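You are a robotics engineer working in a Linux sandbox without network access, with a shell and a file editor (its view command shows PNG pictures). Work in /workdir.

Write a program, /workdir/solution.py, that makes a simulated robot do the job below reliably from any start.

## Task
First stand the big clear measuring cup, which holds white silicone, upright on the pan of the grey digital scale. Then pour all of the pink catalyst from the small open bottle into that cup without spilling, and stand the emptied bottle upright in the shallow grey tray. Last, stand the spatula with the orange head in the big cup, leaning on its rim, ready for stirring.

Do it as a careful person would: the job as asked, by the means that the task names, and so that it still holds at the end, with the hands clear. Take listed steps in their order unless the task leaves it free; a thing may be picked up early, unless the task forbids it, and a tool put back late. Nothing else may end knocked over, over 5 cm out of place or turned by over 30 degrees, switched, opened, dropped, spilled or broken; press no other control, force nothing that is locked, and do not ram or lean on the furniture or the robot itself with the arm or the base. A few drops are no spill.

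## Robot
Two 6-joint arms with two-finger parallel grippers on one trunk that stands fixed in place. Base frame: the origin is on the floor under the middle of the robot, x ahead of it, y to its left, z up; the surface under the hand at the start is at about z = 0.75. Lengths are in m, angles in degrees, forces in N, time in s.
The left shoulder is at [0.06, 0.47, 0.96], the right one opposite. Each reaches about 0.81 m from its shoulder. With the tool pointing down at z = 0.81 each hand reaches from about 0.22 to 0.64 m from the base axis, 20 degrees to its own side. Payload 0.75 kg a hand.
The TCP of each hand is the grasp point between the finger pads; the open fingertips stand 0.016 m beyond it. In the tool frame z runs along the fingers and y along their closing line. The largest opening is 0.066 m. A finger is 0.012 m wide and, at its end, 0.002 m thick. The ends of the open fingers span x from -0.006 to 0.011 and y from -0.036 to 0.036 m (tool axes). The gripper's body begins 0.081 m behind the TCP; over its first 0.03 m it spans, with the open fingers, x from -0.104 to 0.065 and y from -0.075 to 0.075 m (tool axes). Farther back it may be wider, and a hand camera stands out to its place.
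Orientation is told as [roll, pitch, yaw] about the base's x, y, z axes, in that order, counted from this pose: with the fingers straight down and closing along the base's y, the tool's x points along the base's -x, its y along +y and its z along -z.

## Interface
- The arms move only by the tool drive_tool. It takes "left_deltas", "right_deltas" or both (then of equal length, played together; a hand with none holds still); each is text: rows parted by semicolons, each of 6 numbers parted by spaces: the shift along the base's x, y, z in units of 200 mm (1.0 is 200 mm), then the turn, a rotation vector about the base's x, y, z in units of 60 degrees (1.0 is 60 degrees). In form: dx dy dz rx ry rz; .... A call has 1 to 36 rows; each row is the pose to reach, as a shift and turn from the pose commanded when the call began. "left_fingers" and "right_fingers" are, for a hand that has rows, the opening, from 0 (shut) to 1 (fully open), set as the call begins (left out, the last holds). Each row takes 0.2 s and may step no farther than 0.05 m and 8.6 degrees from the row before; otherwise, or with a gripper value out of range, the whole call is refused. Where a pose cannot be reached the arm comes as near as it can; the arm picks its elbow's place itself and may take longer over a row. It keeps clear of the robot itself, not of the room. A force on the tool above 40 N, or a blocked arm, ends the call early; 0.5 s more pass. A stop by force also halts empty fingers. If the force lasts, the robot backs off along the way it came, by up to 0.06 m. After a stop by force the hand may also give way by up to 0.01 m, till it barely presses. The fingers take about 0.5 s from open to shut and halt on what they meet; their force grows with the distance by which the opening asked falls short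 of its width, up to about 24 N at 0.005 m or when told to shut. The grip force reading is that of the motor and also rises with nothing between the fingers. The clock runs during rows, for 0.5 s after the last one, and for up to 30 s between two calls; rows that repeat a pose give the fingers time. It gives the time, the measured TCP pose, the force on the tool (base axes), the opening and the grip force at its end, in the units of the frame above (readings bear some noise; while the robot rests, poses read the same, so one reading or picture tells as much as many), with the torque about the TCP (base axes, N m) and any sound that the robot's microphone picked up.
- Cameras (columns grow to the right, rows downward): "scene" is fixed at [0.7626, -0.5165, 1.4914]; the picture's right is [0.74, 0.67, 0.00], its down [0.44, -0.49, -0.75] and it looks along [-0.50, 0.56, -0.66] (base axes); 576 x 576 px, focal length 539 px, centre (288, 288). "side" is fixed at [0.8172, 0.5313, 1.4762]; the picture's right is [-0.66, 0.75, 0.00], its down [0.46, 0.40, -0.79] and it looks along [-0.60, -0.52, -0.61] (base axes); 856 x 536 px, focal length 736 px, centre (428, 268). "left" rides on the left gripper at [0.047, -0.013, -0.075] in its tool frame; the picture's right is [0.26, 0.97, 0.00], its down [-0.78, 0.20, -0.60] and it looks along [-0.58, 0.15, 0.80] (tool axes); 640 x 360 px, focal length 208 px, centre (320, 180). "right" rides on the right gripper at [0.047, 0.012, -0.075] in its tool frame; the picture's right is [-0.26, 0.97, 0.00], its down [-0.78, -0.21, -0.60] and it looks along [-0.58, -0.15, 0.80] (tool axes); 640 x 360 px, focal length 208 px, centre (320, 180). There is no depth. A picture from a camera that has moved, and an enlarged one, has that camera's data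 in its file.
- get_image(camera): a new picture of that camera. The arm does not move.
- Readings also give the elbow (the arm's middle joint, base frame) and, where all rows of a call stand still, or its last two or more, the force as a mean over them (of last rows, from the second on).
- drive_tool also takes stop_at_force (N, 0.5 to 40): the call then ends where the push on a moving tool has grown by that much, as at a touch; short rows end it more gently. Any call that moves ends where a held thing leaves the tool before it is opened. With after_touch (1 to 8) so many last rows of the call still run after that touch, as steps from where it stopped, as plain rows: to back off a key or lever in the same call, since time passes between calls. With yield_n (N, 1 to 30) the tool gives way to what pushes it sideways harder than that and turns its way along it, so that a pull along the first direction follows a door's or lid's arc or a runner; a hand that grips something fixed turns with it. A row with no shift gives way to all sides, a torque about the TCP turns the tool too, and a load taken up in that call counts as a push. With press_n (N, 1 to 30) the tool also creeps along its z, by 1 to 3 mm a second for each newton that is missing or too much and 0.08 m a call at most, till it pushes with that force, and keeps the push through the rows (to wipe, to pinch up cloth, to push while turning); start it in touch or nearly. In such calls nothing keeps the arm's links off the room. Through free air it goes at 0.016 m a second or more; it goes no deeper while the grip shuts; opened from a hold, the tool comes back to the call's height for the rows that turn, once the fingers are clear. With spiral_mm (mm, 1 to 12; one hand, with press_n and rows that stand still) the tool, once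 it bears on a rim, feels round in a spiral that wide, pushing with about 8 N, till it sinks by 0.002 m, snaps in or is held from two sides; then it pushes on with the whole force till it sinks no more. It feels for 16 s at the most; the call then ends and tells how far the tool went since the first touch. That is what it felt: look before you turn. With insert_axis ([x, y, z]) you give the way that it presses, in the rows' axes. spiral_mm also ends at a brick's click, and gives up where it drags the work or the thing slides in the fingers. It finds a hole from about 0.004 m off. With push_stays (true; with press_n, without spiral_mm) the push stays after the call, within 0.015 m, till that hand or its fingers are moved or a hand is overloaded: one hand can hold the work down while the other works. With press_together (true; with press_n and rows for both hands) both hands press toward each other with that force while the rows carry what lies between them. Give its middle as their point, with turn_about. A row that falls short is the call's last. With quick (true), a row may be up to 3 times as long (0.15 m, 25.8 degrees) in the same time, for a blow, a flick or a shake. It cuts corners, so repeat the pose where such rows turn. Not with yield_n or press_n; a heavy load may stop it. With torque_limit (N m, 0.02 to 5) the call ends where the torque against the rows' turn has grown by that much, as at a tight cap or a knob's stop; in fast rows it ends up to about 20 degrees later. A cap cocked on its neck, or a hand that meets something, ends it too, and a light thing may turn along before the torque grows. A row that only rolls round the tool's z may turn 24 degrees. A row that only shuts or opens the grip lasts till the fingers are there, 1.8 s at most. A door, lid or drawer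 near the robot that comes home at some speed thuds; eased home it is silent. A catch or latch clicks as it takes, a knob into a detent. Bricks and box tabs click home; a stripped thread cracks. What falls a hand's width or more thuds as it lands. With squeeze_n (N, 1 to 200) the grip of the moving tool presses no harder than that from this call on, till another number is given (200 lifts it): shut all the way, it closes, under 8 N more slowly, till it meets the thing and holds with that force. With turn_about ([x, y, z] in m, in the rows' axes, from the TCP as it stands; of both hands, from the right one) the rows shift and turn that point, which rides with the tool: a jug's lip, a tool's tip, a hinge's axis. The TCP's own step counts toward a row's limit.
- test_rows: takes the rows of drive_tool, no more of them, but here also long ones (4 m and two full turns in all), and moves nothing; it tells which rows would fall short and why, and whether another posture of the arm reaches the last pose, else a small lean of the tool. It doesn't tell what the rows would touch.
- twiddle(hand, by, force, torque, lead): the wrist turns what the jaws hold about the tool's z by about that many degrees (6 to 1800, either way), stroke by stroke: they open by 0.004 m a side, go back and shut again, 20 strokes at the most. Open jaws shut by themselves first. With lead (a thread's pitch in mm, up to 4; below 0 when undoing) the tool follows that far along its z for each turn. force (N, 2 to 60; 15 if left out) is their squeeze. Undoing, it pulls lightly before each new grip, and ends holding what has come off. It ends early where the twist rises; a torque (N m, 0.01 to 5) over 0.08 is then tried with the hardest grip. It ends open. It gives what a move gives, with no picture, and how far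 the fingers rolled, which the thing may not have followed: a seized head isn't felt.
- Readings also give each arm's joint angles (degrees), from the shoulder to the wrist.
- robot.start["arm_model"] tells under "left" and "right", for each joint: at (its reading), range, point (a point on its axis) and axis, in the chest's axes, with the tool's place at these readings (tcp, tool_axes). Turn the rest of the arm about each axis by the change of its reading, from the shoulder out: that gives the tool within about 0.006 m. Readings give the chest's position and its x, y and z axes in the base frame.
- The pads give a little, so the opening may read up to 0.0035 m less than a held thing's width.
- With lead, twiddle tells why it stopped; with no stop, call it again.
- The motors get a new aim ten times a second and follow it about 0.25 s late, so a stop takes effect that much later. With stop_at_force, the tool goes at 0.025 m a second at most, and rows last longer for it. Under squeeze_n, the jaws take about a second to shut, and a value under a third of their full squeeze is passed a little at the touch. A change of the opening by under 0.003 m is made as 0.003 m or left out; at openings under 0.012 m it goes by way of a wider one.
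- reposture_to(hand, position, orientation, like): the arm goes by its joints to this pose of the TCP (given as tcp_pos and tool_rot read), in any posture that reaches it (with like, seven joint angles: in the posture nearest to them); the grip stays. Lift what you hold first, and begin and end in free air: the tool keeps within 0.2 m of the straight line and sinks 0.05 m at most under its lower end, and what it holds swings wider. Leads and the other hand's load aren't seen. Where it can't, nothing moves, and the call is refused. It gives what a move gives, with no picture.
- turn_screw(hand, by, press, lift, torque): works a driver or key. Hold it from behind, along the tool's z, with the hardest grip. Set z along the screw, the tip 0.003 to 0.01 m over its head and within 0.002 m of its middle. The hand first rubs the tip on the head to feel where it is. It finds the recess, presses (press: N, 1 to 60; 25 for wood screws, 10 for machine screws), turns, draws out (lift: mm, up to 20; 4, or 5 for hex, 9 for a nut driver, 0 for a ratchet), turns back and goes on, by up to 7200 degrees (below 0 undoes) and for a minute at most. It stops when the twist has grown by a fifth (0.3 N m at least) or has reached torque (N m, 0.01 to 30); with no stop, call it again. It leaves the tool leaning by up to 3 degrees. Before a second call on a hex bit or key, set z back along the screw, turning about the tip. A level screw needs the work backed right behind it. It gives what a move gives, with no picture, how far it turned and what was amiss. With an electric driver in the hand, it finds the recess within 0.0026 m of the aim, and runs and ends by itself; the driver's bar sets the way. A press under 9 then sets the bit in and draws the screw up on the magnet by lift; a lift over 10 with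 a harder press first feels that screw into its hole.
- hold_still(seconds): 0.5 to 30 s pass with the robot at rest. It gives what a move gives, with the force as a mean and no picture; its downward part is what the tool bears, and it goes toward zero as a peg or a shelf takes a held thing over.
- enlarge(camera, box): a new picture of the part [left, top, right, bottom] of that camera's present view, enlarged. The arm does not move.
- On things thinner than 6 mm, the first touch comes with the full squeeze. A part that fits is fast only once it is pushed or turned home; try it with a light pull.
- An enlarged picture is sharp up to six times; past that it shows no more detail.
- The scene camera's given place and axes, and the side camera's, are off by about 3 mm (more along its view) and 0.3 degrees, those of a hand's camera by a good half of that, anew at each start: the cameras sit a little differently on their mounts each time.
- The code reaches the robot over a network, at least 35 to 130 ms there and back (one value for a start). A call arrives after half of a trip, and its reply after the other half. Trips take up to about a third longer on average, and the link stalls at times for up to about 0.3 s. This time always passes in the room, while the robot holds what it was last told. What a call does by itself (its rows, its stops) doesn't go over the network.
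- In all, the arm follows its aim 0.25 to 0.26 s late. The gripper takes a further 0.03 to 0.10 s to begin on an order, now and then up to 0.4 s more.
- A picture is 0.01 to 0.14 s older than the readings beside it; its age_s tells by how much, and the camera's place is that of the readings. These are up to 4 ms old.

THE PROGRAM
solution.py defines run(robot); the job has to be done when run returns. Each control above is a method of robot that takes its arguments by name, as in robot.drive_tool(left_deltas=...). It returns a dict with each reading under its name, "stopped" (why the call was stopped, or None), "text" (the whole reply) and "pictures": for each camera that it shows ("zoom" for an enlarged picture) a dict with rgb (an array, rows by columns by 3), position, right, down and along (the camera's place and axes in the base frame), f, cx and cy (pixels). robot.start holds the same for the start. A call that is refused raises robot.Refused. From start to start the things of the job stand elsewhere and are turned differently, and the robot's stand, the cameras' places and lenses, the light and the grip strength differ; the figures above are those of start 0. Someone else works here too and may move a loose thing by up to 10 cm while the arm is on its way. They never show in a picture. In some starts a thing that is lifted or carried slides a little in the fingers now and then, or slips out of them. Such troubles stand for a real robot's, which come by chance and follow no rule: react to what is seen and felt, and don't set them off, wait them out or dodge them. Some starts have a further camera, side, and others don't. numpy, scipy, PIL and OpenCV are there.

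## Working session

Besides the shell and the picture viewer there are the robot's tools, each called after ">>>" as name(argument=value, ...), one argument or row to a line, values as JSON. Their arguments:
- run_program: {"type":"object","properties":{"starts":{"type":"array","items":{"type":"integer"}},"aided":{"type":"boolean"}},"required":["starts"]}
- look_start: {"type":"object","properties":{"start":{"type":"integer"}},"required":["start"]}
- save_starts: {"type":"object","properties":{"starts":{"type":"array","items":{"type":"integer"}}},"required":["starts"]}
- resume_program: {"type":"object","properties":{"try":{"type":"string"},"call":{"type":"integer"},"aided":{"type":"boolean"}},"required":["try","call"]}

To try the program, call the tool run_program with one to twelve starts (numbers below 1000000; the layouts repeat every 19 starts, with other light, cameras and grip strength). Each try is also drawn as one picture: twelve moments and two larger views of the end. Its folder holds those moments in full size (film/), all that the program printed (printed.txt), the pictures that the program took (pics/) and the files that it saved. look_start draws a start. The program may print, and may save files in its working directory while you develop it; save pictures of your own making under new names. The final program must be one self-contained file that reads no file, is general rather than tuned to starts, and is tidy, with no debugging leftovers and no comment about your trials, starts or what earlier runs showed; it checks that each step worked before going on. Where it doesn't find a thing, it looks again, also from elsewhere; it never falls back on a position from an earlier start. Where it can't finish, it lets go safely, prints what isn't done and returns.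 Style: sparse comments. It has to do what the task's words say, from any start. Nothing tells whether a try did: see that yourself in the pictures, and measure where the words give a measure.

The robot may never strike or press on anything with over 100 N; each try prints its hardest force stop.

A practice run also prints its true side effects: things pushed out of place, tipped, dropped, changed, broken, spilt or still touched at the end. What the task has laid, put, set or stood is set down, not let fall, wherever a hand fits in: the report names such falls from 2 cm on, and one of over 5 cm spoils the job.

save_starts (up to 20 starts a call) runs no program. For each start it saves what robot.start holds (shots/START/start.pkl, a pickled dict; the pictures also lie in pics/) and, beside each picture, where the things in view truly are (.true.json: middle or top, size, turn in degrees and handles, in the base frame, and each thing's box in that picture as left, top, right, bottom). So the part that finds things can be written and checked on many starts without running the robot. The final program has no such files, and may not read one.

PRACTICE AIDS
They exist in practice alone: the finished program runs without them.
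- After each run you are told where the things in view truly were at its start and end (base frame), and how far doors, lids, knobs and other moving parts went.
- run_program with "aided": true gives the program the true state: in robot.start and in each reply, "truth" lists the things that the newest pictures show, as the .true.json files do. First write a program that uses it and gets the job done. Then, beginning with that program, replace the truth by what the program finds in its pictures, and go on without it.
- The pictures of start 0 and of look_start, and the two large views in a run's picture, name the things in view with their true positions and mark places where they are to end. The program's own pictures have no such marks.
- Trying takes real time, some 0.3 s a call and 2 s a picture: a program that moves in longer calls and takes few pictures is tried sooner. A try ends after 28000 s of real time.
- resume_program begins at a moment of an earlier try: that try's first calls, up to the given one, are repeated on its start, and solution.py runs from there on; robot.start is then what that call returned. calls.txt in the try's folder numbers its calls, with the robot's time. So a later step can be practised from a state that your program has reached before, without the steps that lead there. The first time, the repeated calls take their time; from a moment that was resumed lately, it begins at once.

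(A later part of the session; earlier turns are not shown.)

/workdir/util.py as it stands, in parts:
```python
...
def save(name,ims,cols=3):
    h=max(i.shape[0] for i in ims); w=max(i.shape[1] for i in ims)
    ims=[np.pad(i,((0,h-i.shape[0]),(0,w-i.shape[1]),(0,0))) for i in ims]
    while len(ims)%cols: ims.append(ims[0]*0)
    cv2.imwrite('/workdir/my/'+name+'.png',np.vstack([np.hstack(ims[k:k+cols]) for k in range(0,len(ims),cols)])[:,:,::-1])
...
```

View /workdir/my/z2.png

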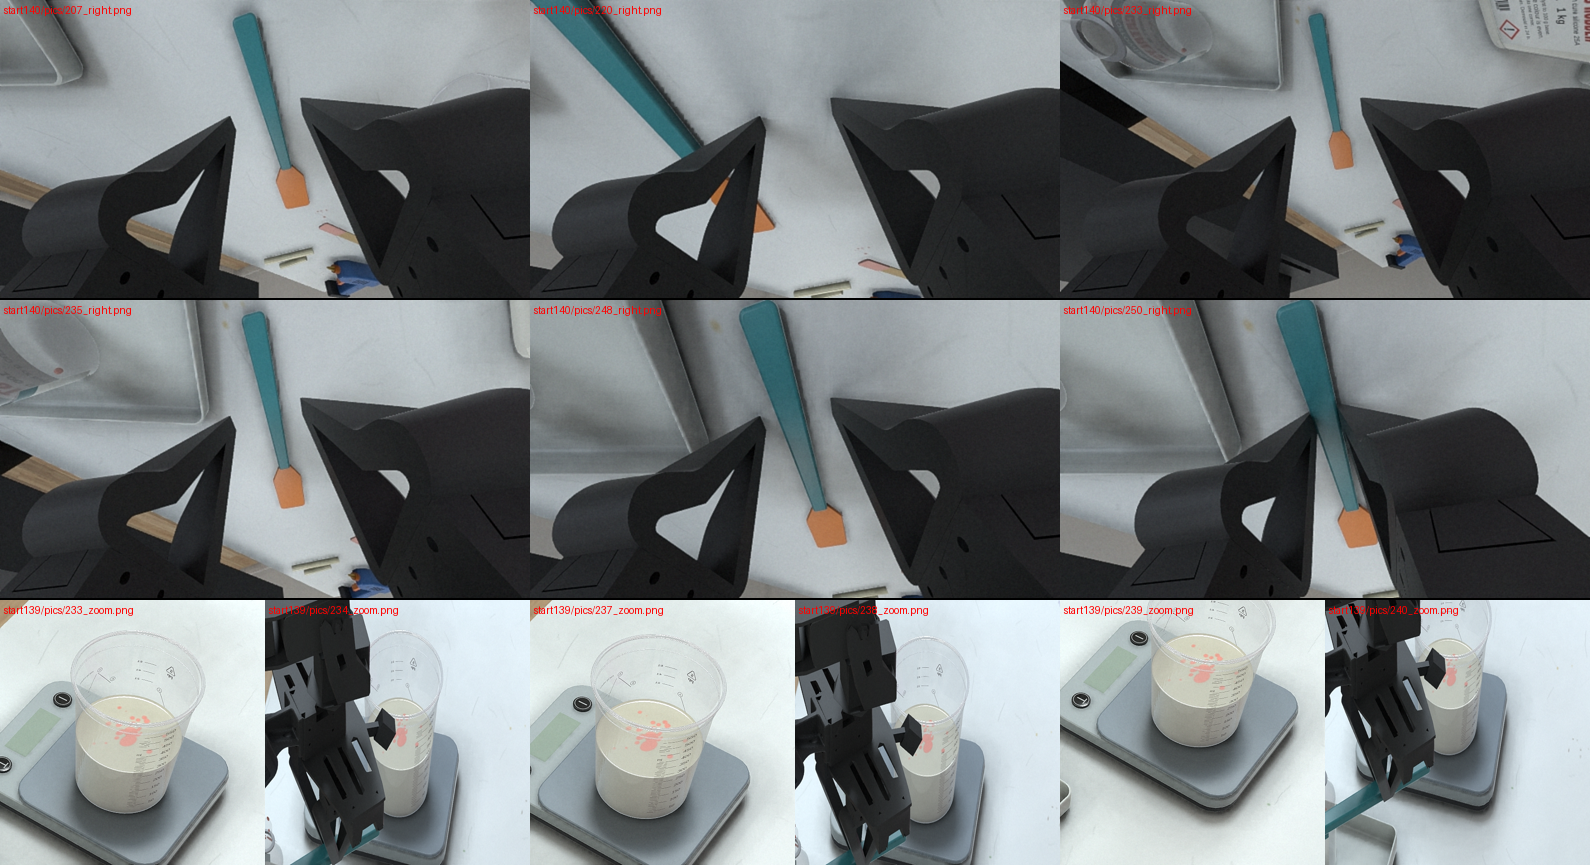

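```bash
cd /workdir && grep -n "MIXTURE" solution.py | head; ls runs/057_start139/pics | grep png | sed -n 38,75p | tr '\n' ' '; echo; ls runs/057_start139/film; grep -n hold_still runs/057_start139/calls.txt
```

```text
199:MIXTURE = Thing("cup with catalyst", partial(cup_sketch, mixed=True), 0, 0.09, CUP_HEIGHT, 0.42)
971:                self.cup_look, self.bottle_look = MIXTURE, BARE_BOTTLE
089_zoom.png 097_right.png 100_scene.png 101_side.png 102_zoom.png 103_zoom.png 111_right.png 115_right.png 117_right.png 119_right.png 123_right.png 128_right.png 129_zoom.png 135_right.png 140_zoom.png 141_right.png 154_right.png 163_right.png 167_zoom.png 168_right.png 175_zoom.png 176_right.png 193_right.png 200_zoom.png 202_scene.png 203_side.png 204_zoom.png 205_zoom.png 208_right.png 211_right.png 223_right.png 225_right.png 227_right.png 233_zoom.png 234_zoom.png 235_scene.png 236_side.png 237_zoom.png 
00_0s.png
01_16s.png
02_39s.png
03_62s.png
04_83s.png
05_97s.png
06_119s.png
07_150s.png
08_190s.png
09_231s.png
10_286s.png
11_331s.png
130:130 174.1 s hold_still
247:247 319.4 s hold_still
```

View /workdir/runs/057_start139/film.png

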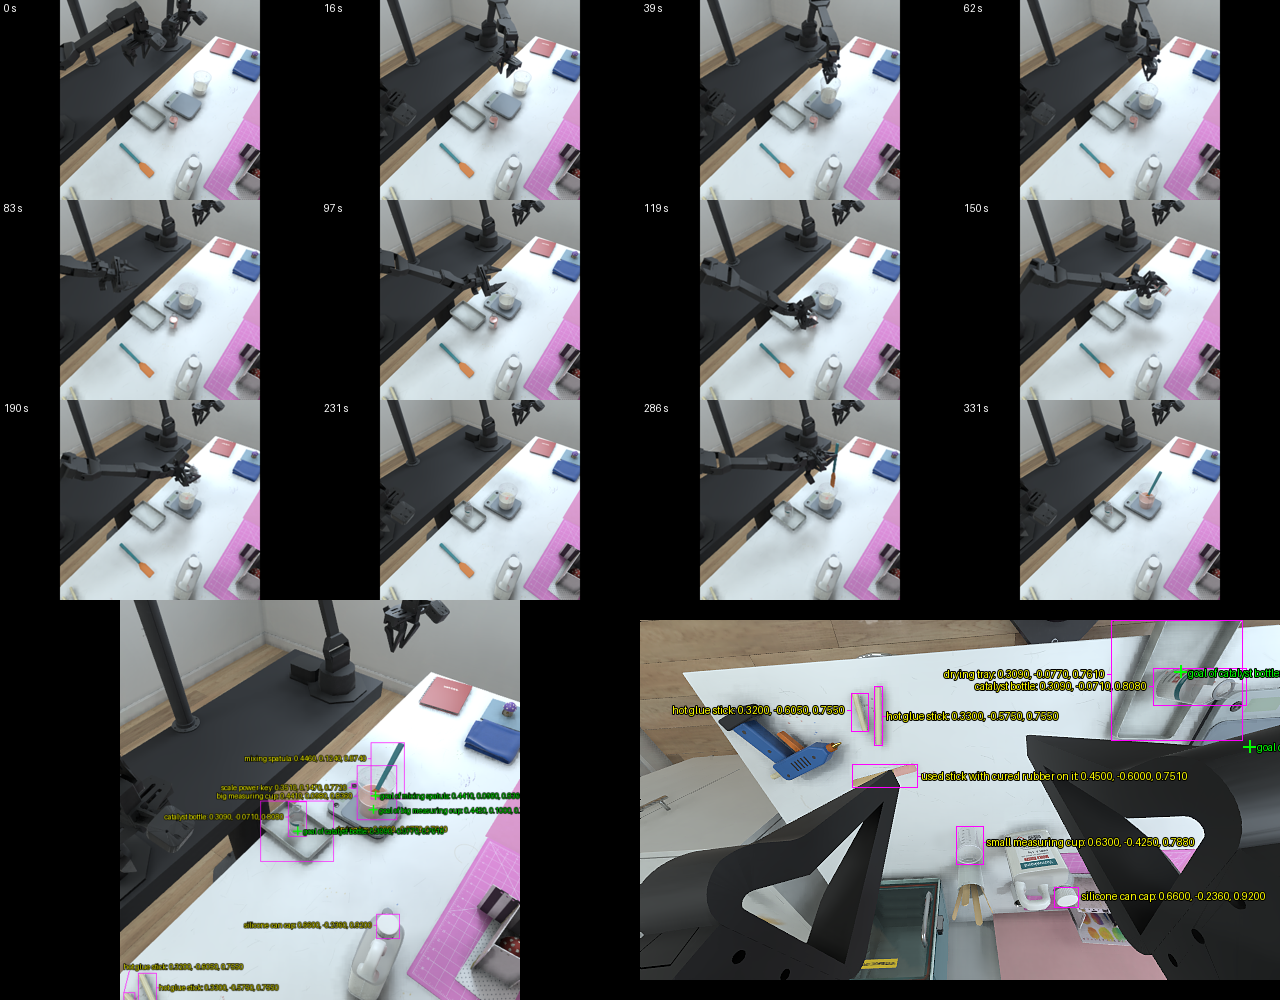

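```bash
cd /workdir && sed -n 120,200p solution.py | grep -n -A22 "def cup_sketch" | head -50; python - <<'E'
import glob,re
from PIL import Image, ImageDraw
W=Image.new('RGB',(1920,3*360))
for k,d in enumerate(sorted(glob.glob('runs/057_*'))):
    fs=sorted(glob.glob(d+'/pics/*.png'))
    calls=[l.split() for l in open(d+'/calls.txt') if l[0].isdigit()]
    h=[int(c[0]) for c in calls if c[3]=='hold_still'][0]
    # hand pictures after the drain, before the next pair of room pictures
    pics=[c for c in calls if c[3] in('get_image','enlarge')]
    off=len(fs)-len(pics)
    after=[(c,f) for c,f in zip(pics,fs[off:]) if int(c[0])>h]
    last=None
    for c,f in after:
        if 'scene' in f: break
        if 'right' in f: last=f
    i=Image.open(last).convert('RGB'); ImageDraw.Draw(i).text((4,4),last[9:],fill=(255,0,0)); W.paste(i,(640*(k%3),360*(k//3)))
W.save('my/z3.png')
E
```

```text
(no output)
```

View /workdir/my/z3.png

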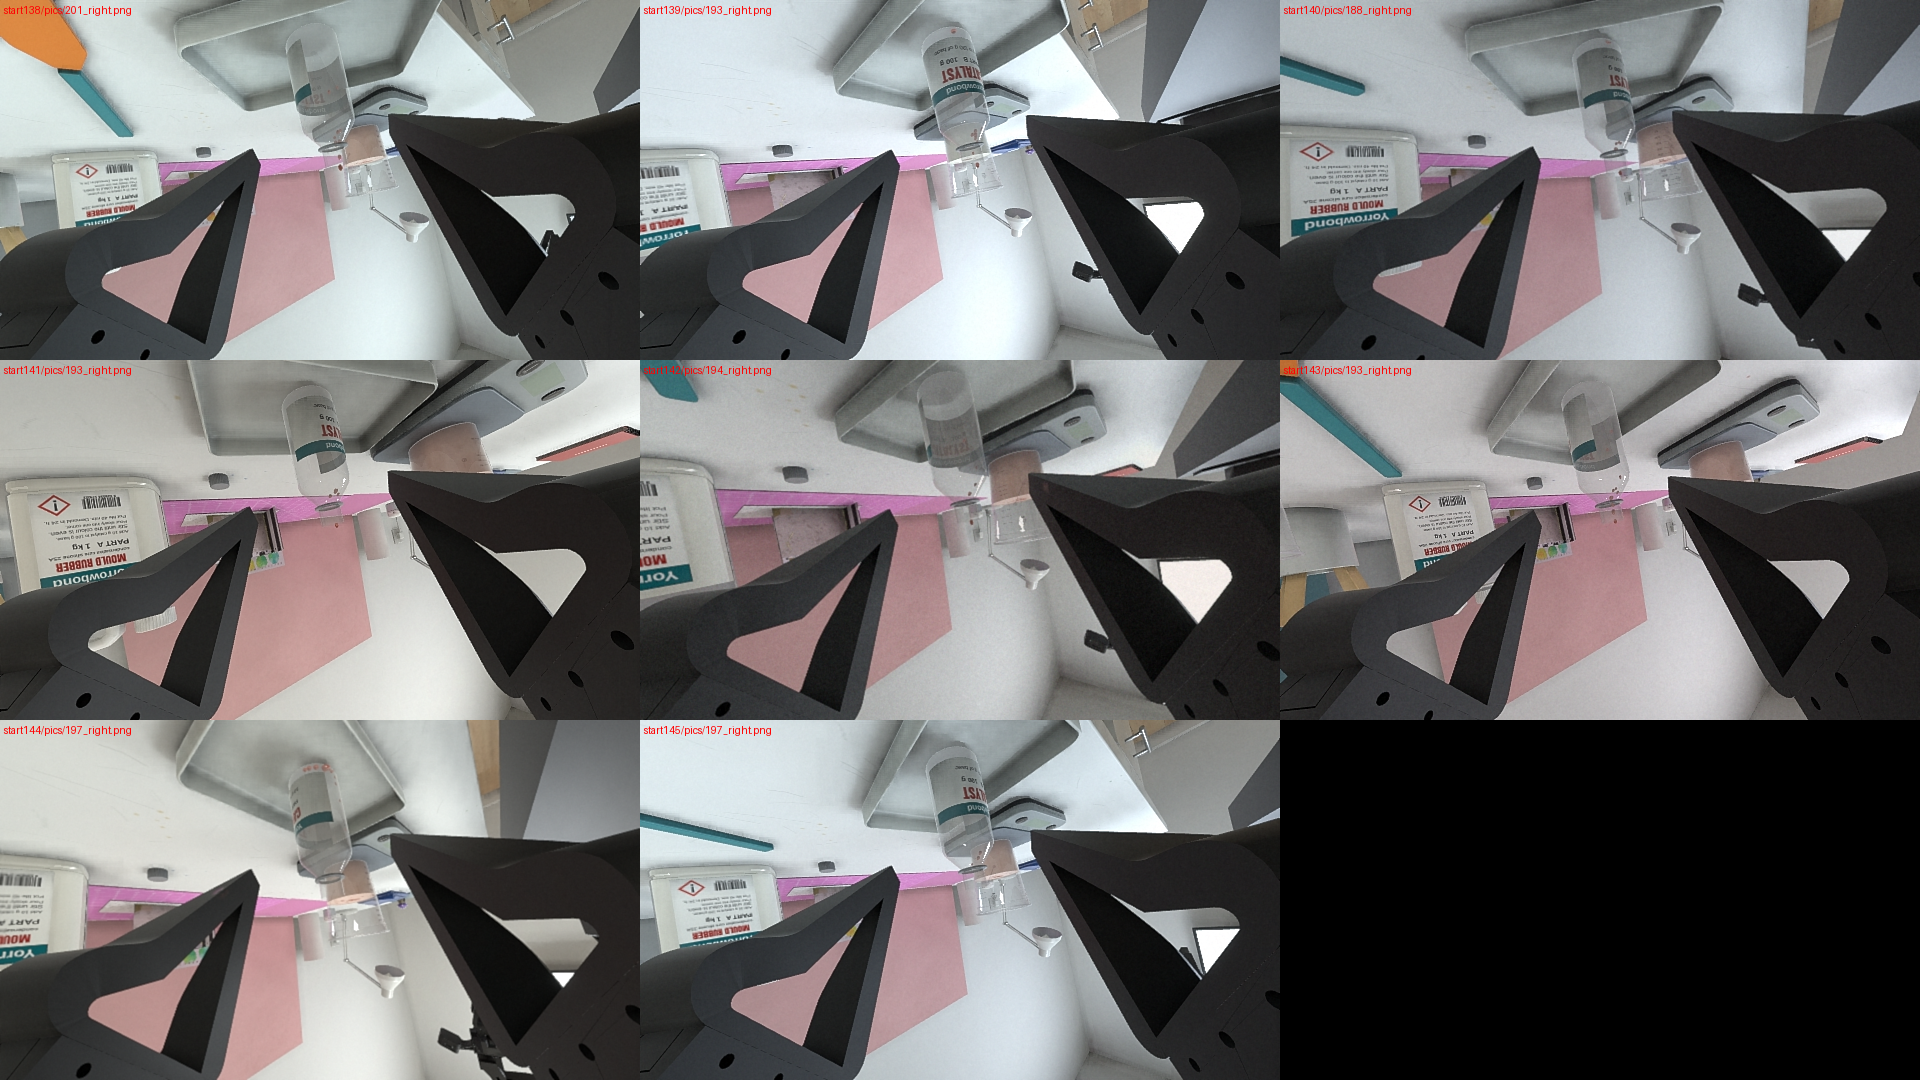

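```bash
cd /workdir && sed -n 1,425p solution.py
```

```text
"""Cup onto the scale, catalyst into the cup, bottle into the tray, spatula into the cup."""
from collections import namedtuple
from copy import copy
from functools import partial
from itertools import groupby

import cv2
import numpy as np
from scipy import ndimage
from scipy.spatial.transform import Rotation

X, Y, Z = np.eye(3)
FINGERS_DOWN = np.diag([-1.0, 1.0, -1.0])
FINGERTIP, WRIST = 0.016, 0.2
TABLE, WHOLE_TABLE = 0.75, ((0.18, 0.71), (-0.6, 0.6))

CUP_HEIGHT, CUP_RIM, CUP_FOOT, SILICONE = 0.122, 0.0475, 0.037, 0.046
BOTTLE_HEIGHT, BOTTLE_RADIUS, MOUTH_RADIUS = 0.108, 0.0225, 0.009
PAN_HEIGHT, PAN_HALF = 0.025, 0.068
TRAY_LENGTH, TRAY_WIDTH, TRAY_HEIGHT, TRAY_FLOOR = 0.18, 0.11, 0.022, 0.003
SPATULA_LENGTH, HEAD_LENGTH = 0.22, 0.08

Pose = namedtuple("Pose", "p R")


class Mishap(Exception):
    """Something went wrong that another attempt may put right."""


def turn(axis, degrees):
    return Rotation.from_rotvec(np.radians(degrees) * np.asarray(axis, float)).as_matrix()


def unit(v):
    return v / np.linalg.norm(v)


def flat(v):
    return np.array([v[0], v[1], 0.0])


def apart(a, b):
    return np.hypot(a[0] - b[0], a[1] - b[1])


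def bearing(v):
    return np.degrees(np.arctan2(v[1], v[0]))


def wrap(degrees):
    return (degrees + 180) % 360 - 180


# ---------------------------------------------------------------- shapes

PINK, ORANGE, TEAL, CREAM, SLATE, TINTED, RIDGE, GROOVE, HIDDEN = range(9)


class Sketch:
    """Edges and colour probes of a thing, in its own frame (origin under its middle)."""

    def __init__(self):
        self.edges, self.probes = [], []

    def curve(self, points, weight, one_sided=False):
        """A one-sided curve is seen only from the right of the way it runs."""
        points = np.asarray(points, float)
        steps = np.diff(points, axis=0)
        steps /= np.linalg.norm(steps, axis=1, keepdims=True)
        share = np.full(len(steps), weight / len(steps))
        self.edges.append(np.c_[(points[1:] + points[:-1]) / 2, steps, share, one_sided * np.cross(steps, Z)])

    def line(self, start, end, weight, count=8):
        self.curve(np.linspace(start, end, count + 1), weight)

    def arc(self, radius, z, weight, half=180, count=48):
        self.curve(ring(radius, z, np.linspace(-half, half, count + 1)), weight)

    def colour(self, layer, points, weight):
        points = np.asarray(points, float)
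        self.probes.append(np.c_[points, np.tile([layer, weight / len(points)], (len(points), 1))])

    def done(self):
        self.edges = np.vstack(self.edges).astype(np.float32)
        self.probes = np.vstack(self.probes).astype(np.float32)
        return self


def ring(radius, z, degrees=np.arange(0, 360, 45)):
    a = np.radians(degrees)
    return np.c_[radius * np.cos(a), radius * np.sin(a), np.full(len(a), z)]


def rectangle(length, width, corner, z):
    points = []
    for k, (sx, sy) in enumerate([(1, 1), (-1, 1), (-1, -1), (1, -1)]):
        middle = [sx * (length / 2 - corner), sy * (width / 2 - corner), 0]
        points += list(middle + ring(corner, z, 90 * k + np.array([0, 30, 60, 90])))
    points = np.array(points + points[:1])
    along = np.r_[0, np.cumsum(np.linalg.norm(np.diff(points, axis=0), axis=1))]
    return np.array([np.interp(np.linspace(0, along[-1], 65), along, c) for c in points.T]).T


def patch(xs, ys, z):
    return [(x, y, z) for x in xs for y in ys]


def cup_radius(z):
    return CUP_FOOT + 0.0085 * z / CUP_HEIGHT


def outline_angle(radius, distance):
    return np.degrees(np.arccos(min(radius / max(distance, 1e-6), 1)))


def cup_sketch(distance, mixed=False):
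    """Round things are sketched as seen from their +x side, this far from their axis."""
    s = Sketch()
    s.arc(CUP_RIM, CUP_HEIGHT - 0.0015, 0.6 if mixed else 0.45)
    if distance > 0.15:
        half = outline_angle(CUP_FOOT, distance)
        s.arc(CUP_FOOT, 0, 0.13, half - 10, 14)
        for side in (-half, half):
            s.line(*(ring(cup_radius(z), z, [side])[0] for z in (0.005, 0.1)), 0.06)
    layer, level = (PINK, SILICONE + 0.012) if mixed else (CREAM, SILICONE)
    if not mixed:
        s.arc(cup_radius(level) - 0.0005, level, 0.3, count=36)
    s.colour(layer, np.r_[ring(0.012, level), ring(0.028, level)], 0.3)
    s.colour(layer, ring(0.06, level, [60, 90, 120, -60, -90, -120]), -0.3)
    if mixed:
        s.colour(layer, ring(0.036, level, np.arange(0, 360, 20)), 0.15)
        s.colour(layer, ring(0.046, level, np.arange(80, 281, 20)), -0.15)
    return s.done()


def bottle_sketch(distance, filled=True):
    s = Sketch()
    half = outline_angle(BOTTLE_RADIUS, distance)
    s.arc(BOTTLE_RADIUS - 0.0015, 0.001, 0.2, half - 10, 16)
    for z in (0.01, 0.045, 0.054):
        s.arc(BOTTLE_RADIUS, z, 0.1, half - 10, 16)
    for z in (0.01, 0.054):
        s.curve(ring(BOTTLE_RADIUS, z, np.linspace(half + 20, 340 - half, 17)), 0.02 if filled else 0.1)
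    s.colour(TEAL, ring(BOTTLE_RADIUS, 0.0495, np.linspace(10 - half, half - 10, 9)), 0.15)
    s.arc(0.0125, 0.0925, 0.2, count=20)
    s.colour(GROOVE, ring(0.0113, 0.0925, np.arange(0, 360, 15)), 0.3)
    s.colour(GROOVE, np.r_[ring(0.0113, 0.086), ring(0.0113, 0.099)], -0.2)
    for side in (-half, half):
        s.line(*(ring(BOTTLE_RADIUS, z, [side])[0] for z in (0.004, 0.07)), 0.225, 14)
        s.line(*(ring(MOUTH_RADIUS, z, [side])[0] for z in (0.095, 0.107)), 0.05, 4)
    liquid = np.vstack([ring(0.019, z, [-50, 0, 50]) for z in (0.005, 0.02, 0.035)] + [ring(0.012, 0.05)])
    s.colour(PINK, liquid, 0.5 * filled)
    s.colour(PINK, patch([0], [-0.036, 0.036], 0.05) + patch([0], [-0.036, 0.036], 0.02)
             + patch([0.032], [-0.012, 0.012], 0), -0.5 * filled)
    return s.done()


def scale_sketch(_):
    """The origin is under the middle of the pan; the keys lie toward -x."""
    s = Sketch()
    s.curve(rectangle(0.137, 0.14, 0.02, PAN_HEIGHT), 0.6)
    s.curve(rectangle(0.185, 0.145, 0.022, 0.02) - 0.022 * X, 0.3)
    for y in (-0.047, 0.047):
        s.curve(ring(0.008, 0.022, np.linspace(0, 360, 9)) + [-0.091, y, 0], 0.05)
    s.colour(SLATE, patch([-0.055, 0, 0.055], [-0.055, 0, 0.055], PAN_HEIGHT), 0.5)
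    s.colour(SLATE, patch([-0.09, 0.11], [-0.02, 0.02], 0.02) + patch([0], [-0.11, 0.11], 0.02), -0.5)
    return s.done()


def tray_sketch(_):
    s = Sketch()
    rim = rectangle(TRAY_LENGTH - 0.002, TRAY_WIDTH - 0.002, 0.008, TRAY_HEIGHT)
    s.curve(rim, 0.7)
    s.curve(rectangle(TRAY_LENGTH, TRAY_WIDTH, 0.009, 0), 0.5, one_sided=True)
    s.curve(rectangle(TRAY_LENGTH - 0.005, TRAY_WIDTH - 0.005, 0.007, TRAY_FLOOR)[::-1], 0.3, one_sided=True)
    s.colour(RIDGE, rim[1:], 0.5)
    s.colour(TINTED, patch([-0.06, 0, 0.06], [-0.025, 0.025], TRAY_FLOOR), -0.5)
    return s.done()


def spatula_sketch(_):
    """The head lies toward +x."""
    s = Sketch()
    tip, neck, z = SPATULA_LENGTH / 2, SPATULA_LENGTH / 2 - HEAD_LENGTH, 0.005
    for side in (-1, 1):
        s.line([-tip, side * 0.0075, z], [neck, side * 0.0075, z], 0.22, 16)
        s.line([neck, side * 0.007, z], [neck + 0.02, side * 0.017, z], 0.06, 3)
        s.line([neck + 0.02, side * 0.017, z], [tip, side * 0.017, z], 0.12, 8)
    s.line([tip, -0.013, z], [tip, 0.013, z], 0.12, 5)
    s.line([-tip, -0.005, z], [-tip, 0.005, z], 0.04, 2)
    s.line([neck, -0.005, z], [neck, 0.005, z], 0.04, 2)
    s.colour(ORANGE, patch(np.linspace(neck + 0.02, tip - 0.006, 5), [-0.009, 0.009], z), 0.5)
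    s.colour(TEAL, patch(np.linspace(0.006 - tip, neck - 0.006, 10), [0], z), 0.5)
    return s.done()


Thing = namedtuple("Thing", "name sketch turns size height enough")
CUP = Thing("cup", cup_sketch, 0, 0.09, CUP_HEIGHT, 0.42)
MIXTURE = Thing("cup with catalyst", partial(cup_sketch, mixed=True), 0, 0.09, CUP_HEIGHT, 0.42)
BOTTLE = Thing("bottle", bottle_sketch, 0, 0.075, BOTTLE_HEIGHT, 0.68)
BARE_BOTTLE = Thing("empty bottle", partial(bottle_sketch, filled=False), 0, 0.075, BOTTLE_HEIGHT, 0.55)
SCALE = Thing("scale", scale_sketch, 360, 0.15, PAN_HEIGHT, 0.8)
COVERED_SCALE = SCALE._replace(enough=0.33)
TRAY = Thing("tray", tray_sketch, 180, 0.125, TRAY_HEIGHT, 0.65)
SPATULA = Thing("spatula", spatula_sketch, 360, 0.135, 0.008, 1.2)


# ---------------------------------------------------------------- pictures

def ramp(x, low, high):
    return np.clip((x - low) / (high - low), 0, 1)


class View:
    """A picture turned into maps of edge direction and colour, with its camera."""

    def __init__(self, picture):
        self.eye = np.array(picture["position"], float)
        self.axes = np.array([picture[k] for k in ("right", "down", "along")], float)
        self.f, self.centre = picture["f"], np.array([picture["cx"], picture["cy"]])
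        self.rgb = np.asarray(picture["rgb"])
        self.size = np.array(self.rgb.shape[1::-1])
        lab = cv2.GaussianBlur(self.white_balanced_lab(), (0, 0), 0.7)
        self.colours = self.colour_maps(lab)
        self.edges = self.edge_maps(lab) * (1 - self.colours[..., HIDDEN, None])
        self.blurred = {}

    def white_balanced_lab(self):
        rgb = self.rgb.astype(np.float32) / 255
        top, low = rgb.max(2), rgb.min(2)
        pale = (top - low < 0.2 * top) & (top < 0.99) & (top > 0.35)
        if pale.sum() > 100:
            pale &= top >= np.percentile(top[pale], 40)
            rgb = np.clip(0.8 * rgb / np.median(rgb[pale], axis=0), 0, 1)
        return cv2.cvtColor(rgb.astype(np.float32), cv2.COLOR_RGB2Lab)

    @staticmethod
    def colour_maps(lab):
        light, a, b = np.moveaxis(lab, 2, 0)
        chroma, hue = np.hypot(a, b), np.degrees(np.arctan2(b, a))

        def near(middle, width):
            return ramp(np.abs(wrap(hue - middle)), width + 8, width)

        dark = ((light < 36) & (chroma < 8)).astype(np.uint8)
        dark = cv2.morphologyEx(dark, cv2.MORPH_OPEN, np.ones((7, 7), np.uint8))
        ridge = cv2.morphologyEx(light, cv2.MORPH_TOPHAT, np.ones((7, 7), np.uint8))
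        groove = cv2.morphologyEx(light, cv2.MORPH_BLACKHAT, np.ones((13, 13), np.uint8))
        return np.dstack([
            near(30, 11) * ramp(chroma, 6, 16),
            near(57, 7) * ramp(chroma, 22, 34),
            near(-150, 14) * ramp(chroma, 4, 10),
            near(92, 30) * ramp(b, 1.5, 5) * ramp(chroma, 16, 12) * ramp(light, 55, 65),
            near(-98, 22) * ramp(chroma, 2.5, 5) * ramp(chroma, 16, 12) * ramp(light, 76, 68),
            ramp(chroma, 5, 9),
            ramp(ridge, 1.5, 6),
            ramp(groove, 6, 22) * ramp(chroma, 16, 10),
            cv2.dilate(dark, np.ones((7, 7), np.uint8)),
        ]).astype(np.float32)

    @staticmethod
    def edge_maps(lab):
        """Twice the edge's direction as a vector, whose length saturates above the grain."""
        gx = cv2.Sobel(lab, cv2.CV_32F, 1, 0, scale=0.125)
        gy = cv2.Sobel(lab, cv2.CV_32F, 0, 1, scale=0.125)
        xx, yy, xy = (gx * gx).sum(2), (gy * gy).sum(2), (gx * gy).sum(2)
        grain = max(5 * np.percentile(xx + yy, 35), 0.3)
        return np.dstack([xx - yy, 2 * xy]) / (xx + yy + grain)[..., None]

    def project(self, points):
        q = (points - self.eye) @ self.axes.T
        return self.centre + self.f * q[..., :2] / np.maximum(q[..., 2:], 1e-3)

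    def pixels(self, metres, point):
        return metres * self.f / max((point - self.eye) @ self.axes[2], 0.03)

    def sample(self, blur, points):
        """Edge and colour maps at points given in the camera's axes."""
        blur = round(2 ** (round(2 * np.log2(max(blur, 0.7))) / 2), 1)
        if blur not in self.blurred:
            self.blurred[blur] = cv2.GaussianBlur(np.dstack([self.edges, self.colours]), (0, 0), blur)
        depth = np.maximum(points[..., 2], 1e-3)
        u, v = (np.float32(self.centre[k] - 0.5 + self.f * points[..., k] / depth) for k in (0, 1))
        return cv2.remap(self.blurred[blur], u, v, cv2.INTER_LINEAR)

    def match(self, thing, ps, Rs, blur, sketch):
        """How well the thing fits the picture in each of these poses."""
        if not thing.turns:
            local = np.einsum("kji,kj->ki", Rs, self.eye - ps)
            Rs = Rs @ Rotation.from_euler("z", np.arctan2(local[:, 1:2], local[:, :1])).as_matrix()
        M = np.float32(self.axes @ Rs).transpose(0, 2, 1)
        origin = np.float32((ps - self.eye) @ self.axes.T)[:, None]
        points, along = sketch.edges[:, :3] @ M + origin, sketch.edges[:, 3:6] @ M
        du, dv = (along[..., k] * points[..., 2] - points[..., k] * along[..., 2] for k in (0, 1))
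        maps = self.sample(blur, points)
        fit = (maps[..., 0] * (dv * dv - du * du) - maps[..., 1] * 2 * du * dv) / (du * du + dv * dv + 1e-12)
        if sketch.edges[:, 7:].any():
            fit *= ((sketch.edges[:, 7:] @ M) * points).sum(2) <= 0
        maps = self.sample(blur, sketch.probes[:, :3] @ M + origin)
        colours = maps[:, np.arange(len(sketch.probes)), 2 + sketch.probes[:, 3].astype(int)]
        return fit @ sketch.edges[:, 6] * max(blur / 2, 1) ** 0.5 + colours @ sketch.probes[:, 4]

    def sketch(self, thing, pose):
        return thing.sketch(np.linalg.norm((pose.R.T @ (self.eye - pose.p))[:2]))

    def share_seen(self, thing, pose):
        edges = self.sketch(thing, pose).edges
        uv = self.project(pose.p + edges[:, :3] @ pose.R.T).astype(int)
        inside = np.all((uv >= 0) & (uv < self.size), axis=1)
        clear = 1 - self.colours[uv[inside, 1], uv[inside, 0], HIDDEN]
        return clear @ edges[inside, 6] / edges[:, 6].sum()

    def search(self, thing, floor, area=WHOLE_TABLE, keep=3):
        """The likeliest poses of the thing in an area of the table."""
        step = 0.012 if thing.turns else 0.006
        xs, ys = np.meshgrid(*(np.arange(low, high, step) for low, high in area))
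        ps = np.c_[xs.ravel(), ys.ravel(), floor(thing, xs.ravel(), ys.ravel())]
        middle = self.eye + self.axes[2] * (TABLE - self.eye[2]) / self.axes[2, 2]
        sketch, blur = thing.sketch(0.5), self.pixels(0.45 * step, middle)
        turns = [turn(Z, yaw) for yaw in np.arange(0, max(thing.turns, 1), 10)]
        scores = np.array([self.match(thing, ps, np.tile(R, (len(ps), 1, 1)), blur, sketch) for R in turns])
        best = scores.max(0).reshape(xs.shape)
        peaks = np.flatnonzero(best == ndimage.maximum_filter(best, int(0.05 / step)))
        peaks = peaks[np.argsort(-best.ravel()[peaks])[:keep]]
        return [Pose(ps[k], turns[scores[:, k].argmax()]) for k in peaks]

    def fit(self, thing, guess, shift, twist, pivot=None, tries=300):
        """The best pose near the guess, and its score.

        shift (m) and twist (degrees) say how far off it may be along and about each base axis.
        """
        rng = np.random.default_rng(0)
        spread = np.r_[np.ones(3) * shift, np.radians(np.ones(3) * twist)]
        pivot = guess.p if pivot is None else pivot
        sketch = self.sketch(thing, guess)
        middle = guess.p + guess.R[:, 2] * thing.height / 2
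        reach = spread[:3].max() + spread[3:].max() * max(np.linalg.norm(middle - pivot), 0.05)
        finest = np.clip(self.pixels(0.0006, middle), 1, 2)

        def poses(samples):
            turns = Rotation.from_rotvec(samples[:, 3:] * spread[3:]).as_matrix()
            return pivot + turns @ (guess.p - pivot) + samples[:, :3] * spread[:3], turns @ guess.R

        def scores(samples, blur):
            return self.match(thing, *poses(samples), blur, sketch) - 0.015 * (samples ** 2).sum(1)

        def narrow_down(coarsest, first):
            mean, root = np.zeros(6), np.eye(6)
            for k, blur in enumerate([*np.geomspace(coarsest, finest, 11), finest, finest, finest]):
                samples = mean + rng.standard_normal((tries if k else first, 6)) @ root.T
                elite = samples[np.argsort(-scores(samples, blur))[:tries // 10]]
                mean = elite.mean(0)
                root = np.linalg.cholesky(1.2 * np.cov(elite.T) + 0.15 * root @ root.T + 1e-7 * np.eye(6))
            return mean

        results = np.array([narrow_down(np.clip(self.pixels(share * reach, middle), 1.5, limit), count * tries)
                            for share, limit, count in ((0.4, 11, 4), (0.2, 6, 8), (0.1, 3, 16))])
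        ps, Rs = poses(results[[scores(results, finest).argmax()]])
        pose = Pose(ps[0], Rs[0])
        return pose, self.match(thing, ps, Rs, finest, sketch)[0] / max(self.share_seen(thing, pose), 0.65)

    def fit_on_table(self, thing, guess):
        return self.fit(thing, guess, [0.014, 0.014, 0], [0, 0, 5 if thing.turns else 0], tries=120)

    def share_of(self, layer, points):
        """The share of each row of points that has this colour."""
        return self.sample(1, (points - self.eye) @ self.axes.T)[..., 2 + layer].mean(1)


def take_view(robot, camera):
    return View(robot.get_image(camera=camera)["pictures"][camera])


class RoomCameras:
    def __init__(self, robot):
        self.robot = robot
        self.views = {name: View(picture) for name, picture in robot.start["pictures"].items()
                      if name in ("scene", "side")}

    def close_up(self, name, middle, size):
        view = self.views[name]
        half = min(view.pixels(size + 0.015, middle), view.size.min() / 2)
        u, v = np.clip(view.project(middle), half, view.size - half)
        box = [int(u - half), int(v - half), int(u + half), int(v + half)]
        return View(self.robot.enlarge(camera=name, box=box)["pictures"]["zoom"])

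    def close_fit(self, name, thing, guess):
        return self.close_up(name, guess.p + Z * thing.height / 2, thing.size).fit_on_table(thing, guess)

    def still_see(self, thing, pose):
        fits = (self.close_fit(name, thing, pose) for name in self.views)
        return any(score > 1.2 * thing.enough and apart(now.p, pose.p) < 0.015 for now, score in fits)

    def find(self, thing, floor, area=WHOLE_TABLE):
        """Ranks the likely places in the whole pictures, then checks the best ones enlarged."""
        self.views = {name: take_view(self.robot, name) for name in self.views}
        views, ranked = self.views.values(), []
        for guess in [guess for view in views for guess in view.search(thing, floor, area)]:
            if all(apart(guess.p, pose.p) > 0.015 for _, pose in ranked):
                fits = sorted((view.fit_on_table(thing, guess) for view in views), key=lambda fit: -fit[1])
                ranked.append((fits[0][1] + 0.5 * sum(score for _, score in fits[1:]), fits[0][0]))
        for view in views:
            view.blurred.clear()
        for _, guess in sorted(ranked, key=lambda entry: -entry[0])[:2]:
            fits = [self.close_fit(name, thing, guess)
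                    for name, view in self.views.items() if view.share_seen(thing, guess) > 0.35]
            poses = [pose for pose, score in sorted(fits, key=lambda fit: -fit[1]) if score > thing.enough]
            if poses:
                return Pose(np.mean([pose.p for pose in poses if apart(pose.p, poses[0].p) < 0.025], 0), poses[0].R)
        return None

    def comb(self, thing, floor):
        """Searches the table piece by piece in enlarged pictures."""
        for name in self.views:
            for middle in np.array(patch([0.32, 0.55], [-0.1, 0.15, -0.35, 0.4], TABLE + thing.height / 2)):
                view = self.close_up(name, middle, 0.17)
                for guess in view.search(thing, floor):
                    if view.fit_on_table(thing, guess)[1] > 0.8 * thing.enough:
                        pose, score = self.close_fit(name, thing, guess)
                        if score > thing.enough:
                            return pose
        return None

# ---------------------------------------------------------------- arms
```

```bash
cd /workdir && sed -n 425,712p solution.py
```

```text
UP, STEEPER = np.eye(5)[2:4]
ROLL_LIMIT, LEAN_LIMIT = 174, 80


def stance(p, pitch, roll):
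    """The tool stays in the arm's upright plane: pitch 90 points down, roll turns about the fingers."""
    return np.r_[p, pitch, roll]


def slide(grip, later):
    """How far the part of a thing that was between the pads has moved."""
    return np.linalg.norm(later.p - later.R @ grip.R.T @ grip.p)


class Hand:
    """Where a hand truly is: its readings, corrected by what its camera sees of known things."""

    def __init__(self, robot, side):
        self.robot, self.side = robot, side
        self.shoulder = np.add(robot.start["chest position"], robot.start["arm_model"][side]["point"][1])
        # Errors of the six joints, of the arm's place in the room and of the camera's place on the hand.
        self.errors = np.zeros(12)
        self.doubt = np.diag(np.r_[np.radians([1, 1, 1, 3, 2.5, 3.5]), [0.003] * 3, [0.002] * 3] ** 2)
        self.read(robot.start)

    def heading(self, p):
        return bearing(p[:3] - self.shoulder)

    def outward(self, p):
        return unit(flat(p[:3] - self.shoulder))

    def leftward(self, p):
        return np.cross(Z, self.outward(p))

    def read(self, reply):
        p = np.array(reply[self.side + "_tcp_pos"], float)
        R = Rotation.from_euler("xyz", reply[self.side + "_tool_rot"], degrees=True).as_matrix() @ FINGERS_DOWN
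        self.reading = Pose(p, R)
        self.width = reply[self.side + "_gripper_width"]
        self.upward_force = reply[self.side + "_contact_force"][2]
        self.joints = [float(q) for q in reply[self.side + "_joint angles"]]
        across, wrist = self.leftward(p), p - WRIST * R[:, 2]
        axes = np.array([Z, across, across, turn(across, -self.joints[5]) @ R[:, 2], across, R[:, 2]])
        pivots = np.array([self.shoulder, self.shoulder, reply[self.side + "_elbow"], wrist, wrist, wrist])
        self.effects = np.block([[np.cross(axes, p - pivots).T, np.eye(3), R], [axes.T, np.zeros((3, 6))]])
        self.reckon()

    def reckon(self):
        error = self.effects[:, :9] @ self.errors[:9]
        self.p, self.R = self.reading.p + error[:3], Rotation.from_rotvec(error[3:]).as_matrix() @ self.reading.R

    def aim(self, view):
        """The hand camera's view, seen from its corrected place."""
        change, view = self.R @ self.reading.R.T, copy(view)
        view.eye = self.p + change @ (view.eye - self.reading.p) + self.R @ self.errors[9:]
        view.axes = view.axes @ change.T
        return view

    def learn(self, thing, seen, known, trusted):
        """A Kalman step from a thing that stands upright at a known place."""
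        middle = seen.p + seen.R[:, 2] * thing.height / 2
        miss = np.r_[known.p + Z * thing.height / 2 - middle, np.cross(seen.R[:, 2], Z)[:2],
                     np.radians(wrap(bearing(known.R[:, 0]) - bearing(seen.R[:, 0])))]
        effects = self.effects + np.r_[np.cross(self.effects[3:].T, middle - self.p).T, np.zeros((3, 12))]
        expected = effects @ self.doubt @ effects.T
        noise = np.r_[0.003, 0.003, 0.003, np.radians([1.5, 1.5, 1.5 if thing.turns else 1e3])] ** 2
        if not trusted or (miss ** 2 / (np.diag(expected) + noise))[[0, 1, 5]].sum() > 12:
            noise[[0, 1, 5]] = 1e3
        gain = self.doubt @ effects.T @ np.linalg.inv(expected + np.diag(noise))
        self.errors += gain @ miss
        self.doubt -= gain @ effects @ self.doubt
        self.reckon()

    def fit(self, view, thing, guess):
        variance = np.diag(self.effects @ self.doubt @ self.effects.T)
        shift = np.sqrt(variance[:3] + np.array([0.008, 0.008, 0.003]) ** 2)
        pose, score = self.aim(view).fit(thing, guess, shift, np.degrees(np.sqrt(variance[3:])) + 0.5, pivot=self.p)
        return pose if score > thing.enough else None

    def sight(self, thing, guess, learn=False, trusted=True, view=None):
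        """The standing thing near the guess, or None."""
        view = view or take_view(self.robot, self.side)
        pose = self.fit(view, thing, guess)
        if pose and learn:
            self.learn(thing, pose, guess, trusted)
            pose = self.fit(view, thing, Pose(flat(pose.p + guess.p) / 2 + guess.p[2] * Z, guess.R))
        if pose is None:
            return None
        return Pose(pose.p + (pose.R[:, 2] - Z) * thing.height * 0.7, turn(Z, bearing(pose.R[:, 0])))

    def own_view(self):
        """The hand camera's view in the tool's axes."""
        view = self.aim(take_view(self.robot, self.side))
        view.eye, view.axes = self.R.T @ (view.eye - self.p), view.axes @ self.R
        return view

    def held(self, thing, grip):
        """The present pose of a held thing in the tool's axes, or None if it does not show near the earlier one."""
        along_fingers = 0.0005 if thing is SPATULA else 0.01
        pose, score = self.own_view().fit(thing, grip, [0.012, 0.002, along_fingers], [2, 7, 2], pivot=np.zeros(3))
        return pose if score > thing.enough else None


class Arm(Hand):
    """The joints are soft, so what is commanded is the wanted stance plus an offset that is learnt on the way."""

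    def __init__(self, robot, side):
        super().__init__(robot, side)
        self.inward = -np.sign(self.shoulder[1])
        self.links = np.linalg.norm(np.diff(robot.start["arm_model"][side]["point"][1::2], axis=0), axis=1)
        self.lose_track()

    def at(self, radius, heading, z):
        return flat(self.shoulder) + turn(Z, heading) @ X * radius + z * Z

    def frame(self, s):
        return turn(Z, self.heading(s)) @ turn(Y, s[3] - 90) @ FINGERS_DOWN @ turn(Z, s[4])

    def bringing(self, point, place, pitch, roll):
        """The stance that brings a point given in the tool's axes to this place."""
        s = stance(place, pitch, roll)
        for _ in range(6):
            s[:3] = place - self.frame(s) @ point
        return s

    def lose_track(self):
        """After a stop the commanded pose is known only roughly, until the next swing."""
        p, R = self.reading
        pitch = np.degrees(np.arctan2(-R[2, 2], R[:, 2] @ self.outward(p)))
        rolled = self.frame(stance(p, pitch, 0)).T @ R
        self.command = stance(p, pitch, np.clip(bearing(rolled[:, 0]), -ROLL_LIMIT, ROLL_LIMIT))
        self.wanted = np.r_[self.p, self.command[3:]]
        self.offset = self.command - self.wanted

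    def call(self, control, **arguments):
        try:
            reply = control(**arguments)
        except self.robot.Refused as refusal:
            self.wanted = self.command - self.offset
            raise Mishap(f"the {self.side} arm refused a move: {refusal}")
        self.read(reply)
        if reply["stopped"] or "out of reach" in reply["text"]:
            self.lose_track()
            raise Mishap(reply["stopped"] or f"the {self.side} hand fell short")

    def send(self, commands, **options):
        for first in range(0, len(commands), 36):
            part, back = commands[first:first + 36], self.frame(self.command).T
            rows = [np.r_[(s[:3] - self.command[:3]) / 0.2,
                          Rotation.from_matrix(self.frame(s) @ back).as_rotvec(degrees=True) / 60] for s in part]
            text = "; ".join(" ".join(f"{value:.6f}" for value in row) for row in rows)
            self.call(self.robot.drive_tool, **{self.side + "_deltas": text}, **options)
            self.command = part[-1]

    def posture(self, s):
        """The share of its reach that the arm needs for a stance, the upper arm's lean and the wrist's bend."""
        out = apart(s, self.shoulder) - WRIST * np.cos(np.radians(s[3]))
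        up = s[2] - self.shoulder[2] + WRIST * np.sin(np.radians(s[3]))
        span, lean = np.hypot(out, up), bearing([up, out])
        cosines = (span ** 2 + self.links ** 2 - self.links[::-1] ** 2) / (2 * span * self.links)
        upper, fore = np.degrees(np.arccos(np.minimum(cosines, 1)))
        return span / self.links.sum(), lean - upper, s[3] + 90 - lean - fore

    def suits(self, s):
        """A nearly straight elbow makes friction read as a large force, so it is kept for the table's level."""
        stretch, lean, bend = self.posture(s)
        return stretch < np.interp(s[2], [0.8, 0.9], [0.99, 0.96]) and lean < LEAN_LIMIT and abs(bend) > 3

    def bent_down(self, s):
        return self.posture(s)[2] > 0

    def feasible(self, s):
        """Keeps a command off the robot's own deck, and changes its pitch as little as the arm needs."""
        nearest = np.interp(s[2], [0.815, 0.865, 0.9], [0.255 + 0.03 * np.cos(np.radians(s[3])), 0.2, 0])
        s = np.r_[max(s[0], nearest), s[1:4], np.clip(s[4], -ROLL_LIMIT, ROLL_LIMIT)]
        options = (s + change * STEEPER for change in sorted(np.arange(-25, 8, 0.5), key=abs))
        return next(filter(self.suits, options), s)

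    def want(self, s):
        """Takes the stance as the wanted one, and returns the command for it."""
        command = self.feasible(s + self.offset)
        self.wanted = stance(s[:3], command[3] - self.offset[3], s[4])
        return command

    def send_by_joints(self, command):
        angles = Rotation.from_matrix(self.frame(command) @ FINGERS_DOWN.T).as_euler("xyz", degrees=True)
        self.call(self.robot.reposture_to, hand=self.side, position=command[:3].tolist(), orientation=angles.tolist(),
                  like=[*self.joints[:4], 0.0, 0.0, float(command[4] * self.inward)])
        self.command = command

    def swing(self, s):
        self.send_by_joints(self.want(s))

    def go(self, s, pace=1.0):
        """Moves smoothly, on a path that is straight in radius, heading and height."""
        a, b = (np.r_[apart(c, self.shoulder), self.heading(c), c[2:]] for c in (self.command, self.want(s)))
        length = np.linalg.norm([b[0] - a[0], b[2] - a[2], np.radians(b[1] - a[1]) * max(a[0], b[0])])
        turning = abs(b[1] - a[1]) + np.linalg.norm(b[3:] - a[3:])
        shares = np.linspace(0, 1, int(max(length / 0.025, turning / 4) / pace) + 3)[1:]
        path = a + np.outer(shares ** 2 * (3 - 2 * shares), b - a)
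        commands = [self.feasible(stance(self.at(*c[:3]), *c[3:])) for c in path]
        for bent_down, part in groupby(commands, self.bent_down):
            # Rows can stall where the wrist passes through straight.
            if bent_down != self.bent_down(self.command):
                self.send_by_joints(next(part))
            self.send(list(part))

    def shortfall(self):
        twist = Rotation.from_matrix(self.frame(self.wanted) @ self.R.T).as_rotvec(degrees=True)
        level = self.R[:, 2] * [1, 1, 0.1]
        return np.r_[self.wanted[:3] - self.p, twist @ self.leftward(self.p), twist @ level / (self.R[:, 2] @ level)]

    def correct(self, gain=1.0):
        limit = np.array([0.04, 0.04, 0.05, 10, 12])
        self.offset = np.clip(self.offset + gain * self.shortfall(), 0.02 * UP - limit, 0.02 * UP + limit)

    def settle(self, s, pace=1.0, within=0.003):
        if not np.allclose(s, self.wanted):
            self.go(s, pace)
        for _ in range(3):
            if np.all(np.abs(self.shortfall()) < within * np.array([1, 1, 1, 600, 600])):
                return
            self.correct()
            self.go(s, pace)

    def touch_down(self, s, margin=0.014, relief=0.0):
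        """Comes down in short steps until the hand is borne, eases off, and tells how far above the stance it is."""
        if self.p[2] > s[2] + margin + 0.012:
            self.go(s + (margin + 0.008) * UP, 0.5)
            self.offset[2] -= max(self.p[2] - self.wanted[2], 0)
        self.go(s + min(margin, self.p[2] - s[2]) * UP, 0.5)
        free_lag, free_force = 0.005, 8.0
        while self.p[2] > s[2] - 0.02:
            height = self.p[2]
            self.go(self.wanted - 0.002 * UP)
            lag = self.p[2] - self.command[2]
            if lag > free_lag + 0.005 and height - self.p[2] < 0.001 or self.upward_force > free_force + 7:
                self.go(self.wanted + (max(lag - free_lag, 0.001) + relief) * UP)
                break
            if height - self.p[2] > 0.0012:
                free_lag, free_force = lag, np.clip(self.upward_force, 6, 12)
        return self.p[2] - s[2]

    def rise(self, z, pace=1.0):
        if self.wanted[2] < z:
            self.settle(self.wanted + (z - self.wanted[2]) * UP, pace, within=0.015)

    def overhead(self, s):
        radius = np.clip(apart(s, self.shoulder), 0.22, 0.46 + 0.2 * np.cos(np.radians(s[3])))
        return stance(self.at(radius, self.heading(s), max(1.06, s[2])), *s[3:])

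    def withdraw(self):
        self.rise(0.91)
        self.settle(self.overhead(self.wanted), within=0.05)

    def travel(self, s, within=0.008):
        """Goes up, across above all that stands on the table, and down."""
        self.withdraw()
        self.offset = 0.003 * UP
        self.swing(self.overhead(s))
        self.correct()
        self.settle(s, within=within)

    def park(self):
        home = stance(self.at(0.24, 10 * self.inward, 1.08), 90, 0)
        if not np.allclose(home, self.wanted):
            self.travel(home, 0.05)

    def fingers(self, opening):
        self.send([self.command] * 4, **{self.side + "_fingers": opening})

    def look_around(self, thing, floor):
        for radius, heading in ((0.25, 35), (0.25, 0), (0.3, 60), (0.45, 45), (0.45, 10)):
            self.travel(stance(self.at(radius, heading * self.inward, 1.08), 90, 0), 0.05)
            view = take_view(self.robot, self.side)
            for guess in self.aim(view).search(thing, floor):
                pose = self.sight(thing, guess, learn=True, trusted=False, view=view)
                if pose:
                    return Pose(flat(pose.p) + guess.p[2] * Z, pose.R)
        return None


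# ---------------------------------------------------------------- the job

CUP_GRIP, CUP_WALL = 0.087, 0.0435
BOTTLE_GRIP, BOTTLE_DEPTH, BOTTLE_PITCH, POUR_PITCH = 0.052, 0.008, 36, 5
SPATULA_GRIP = 0.165
```

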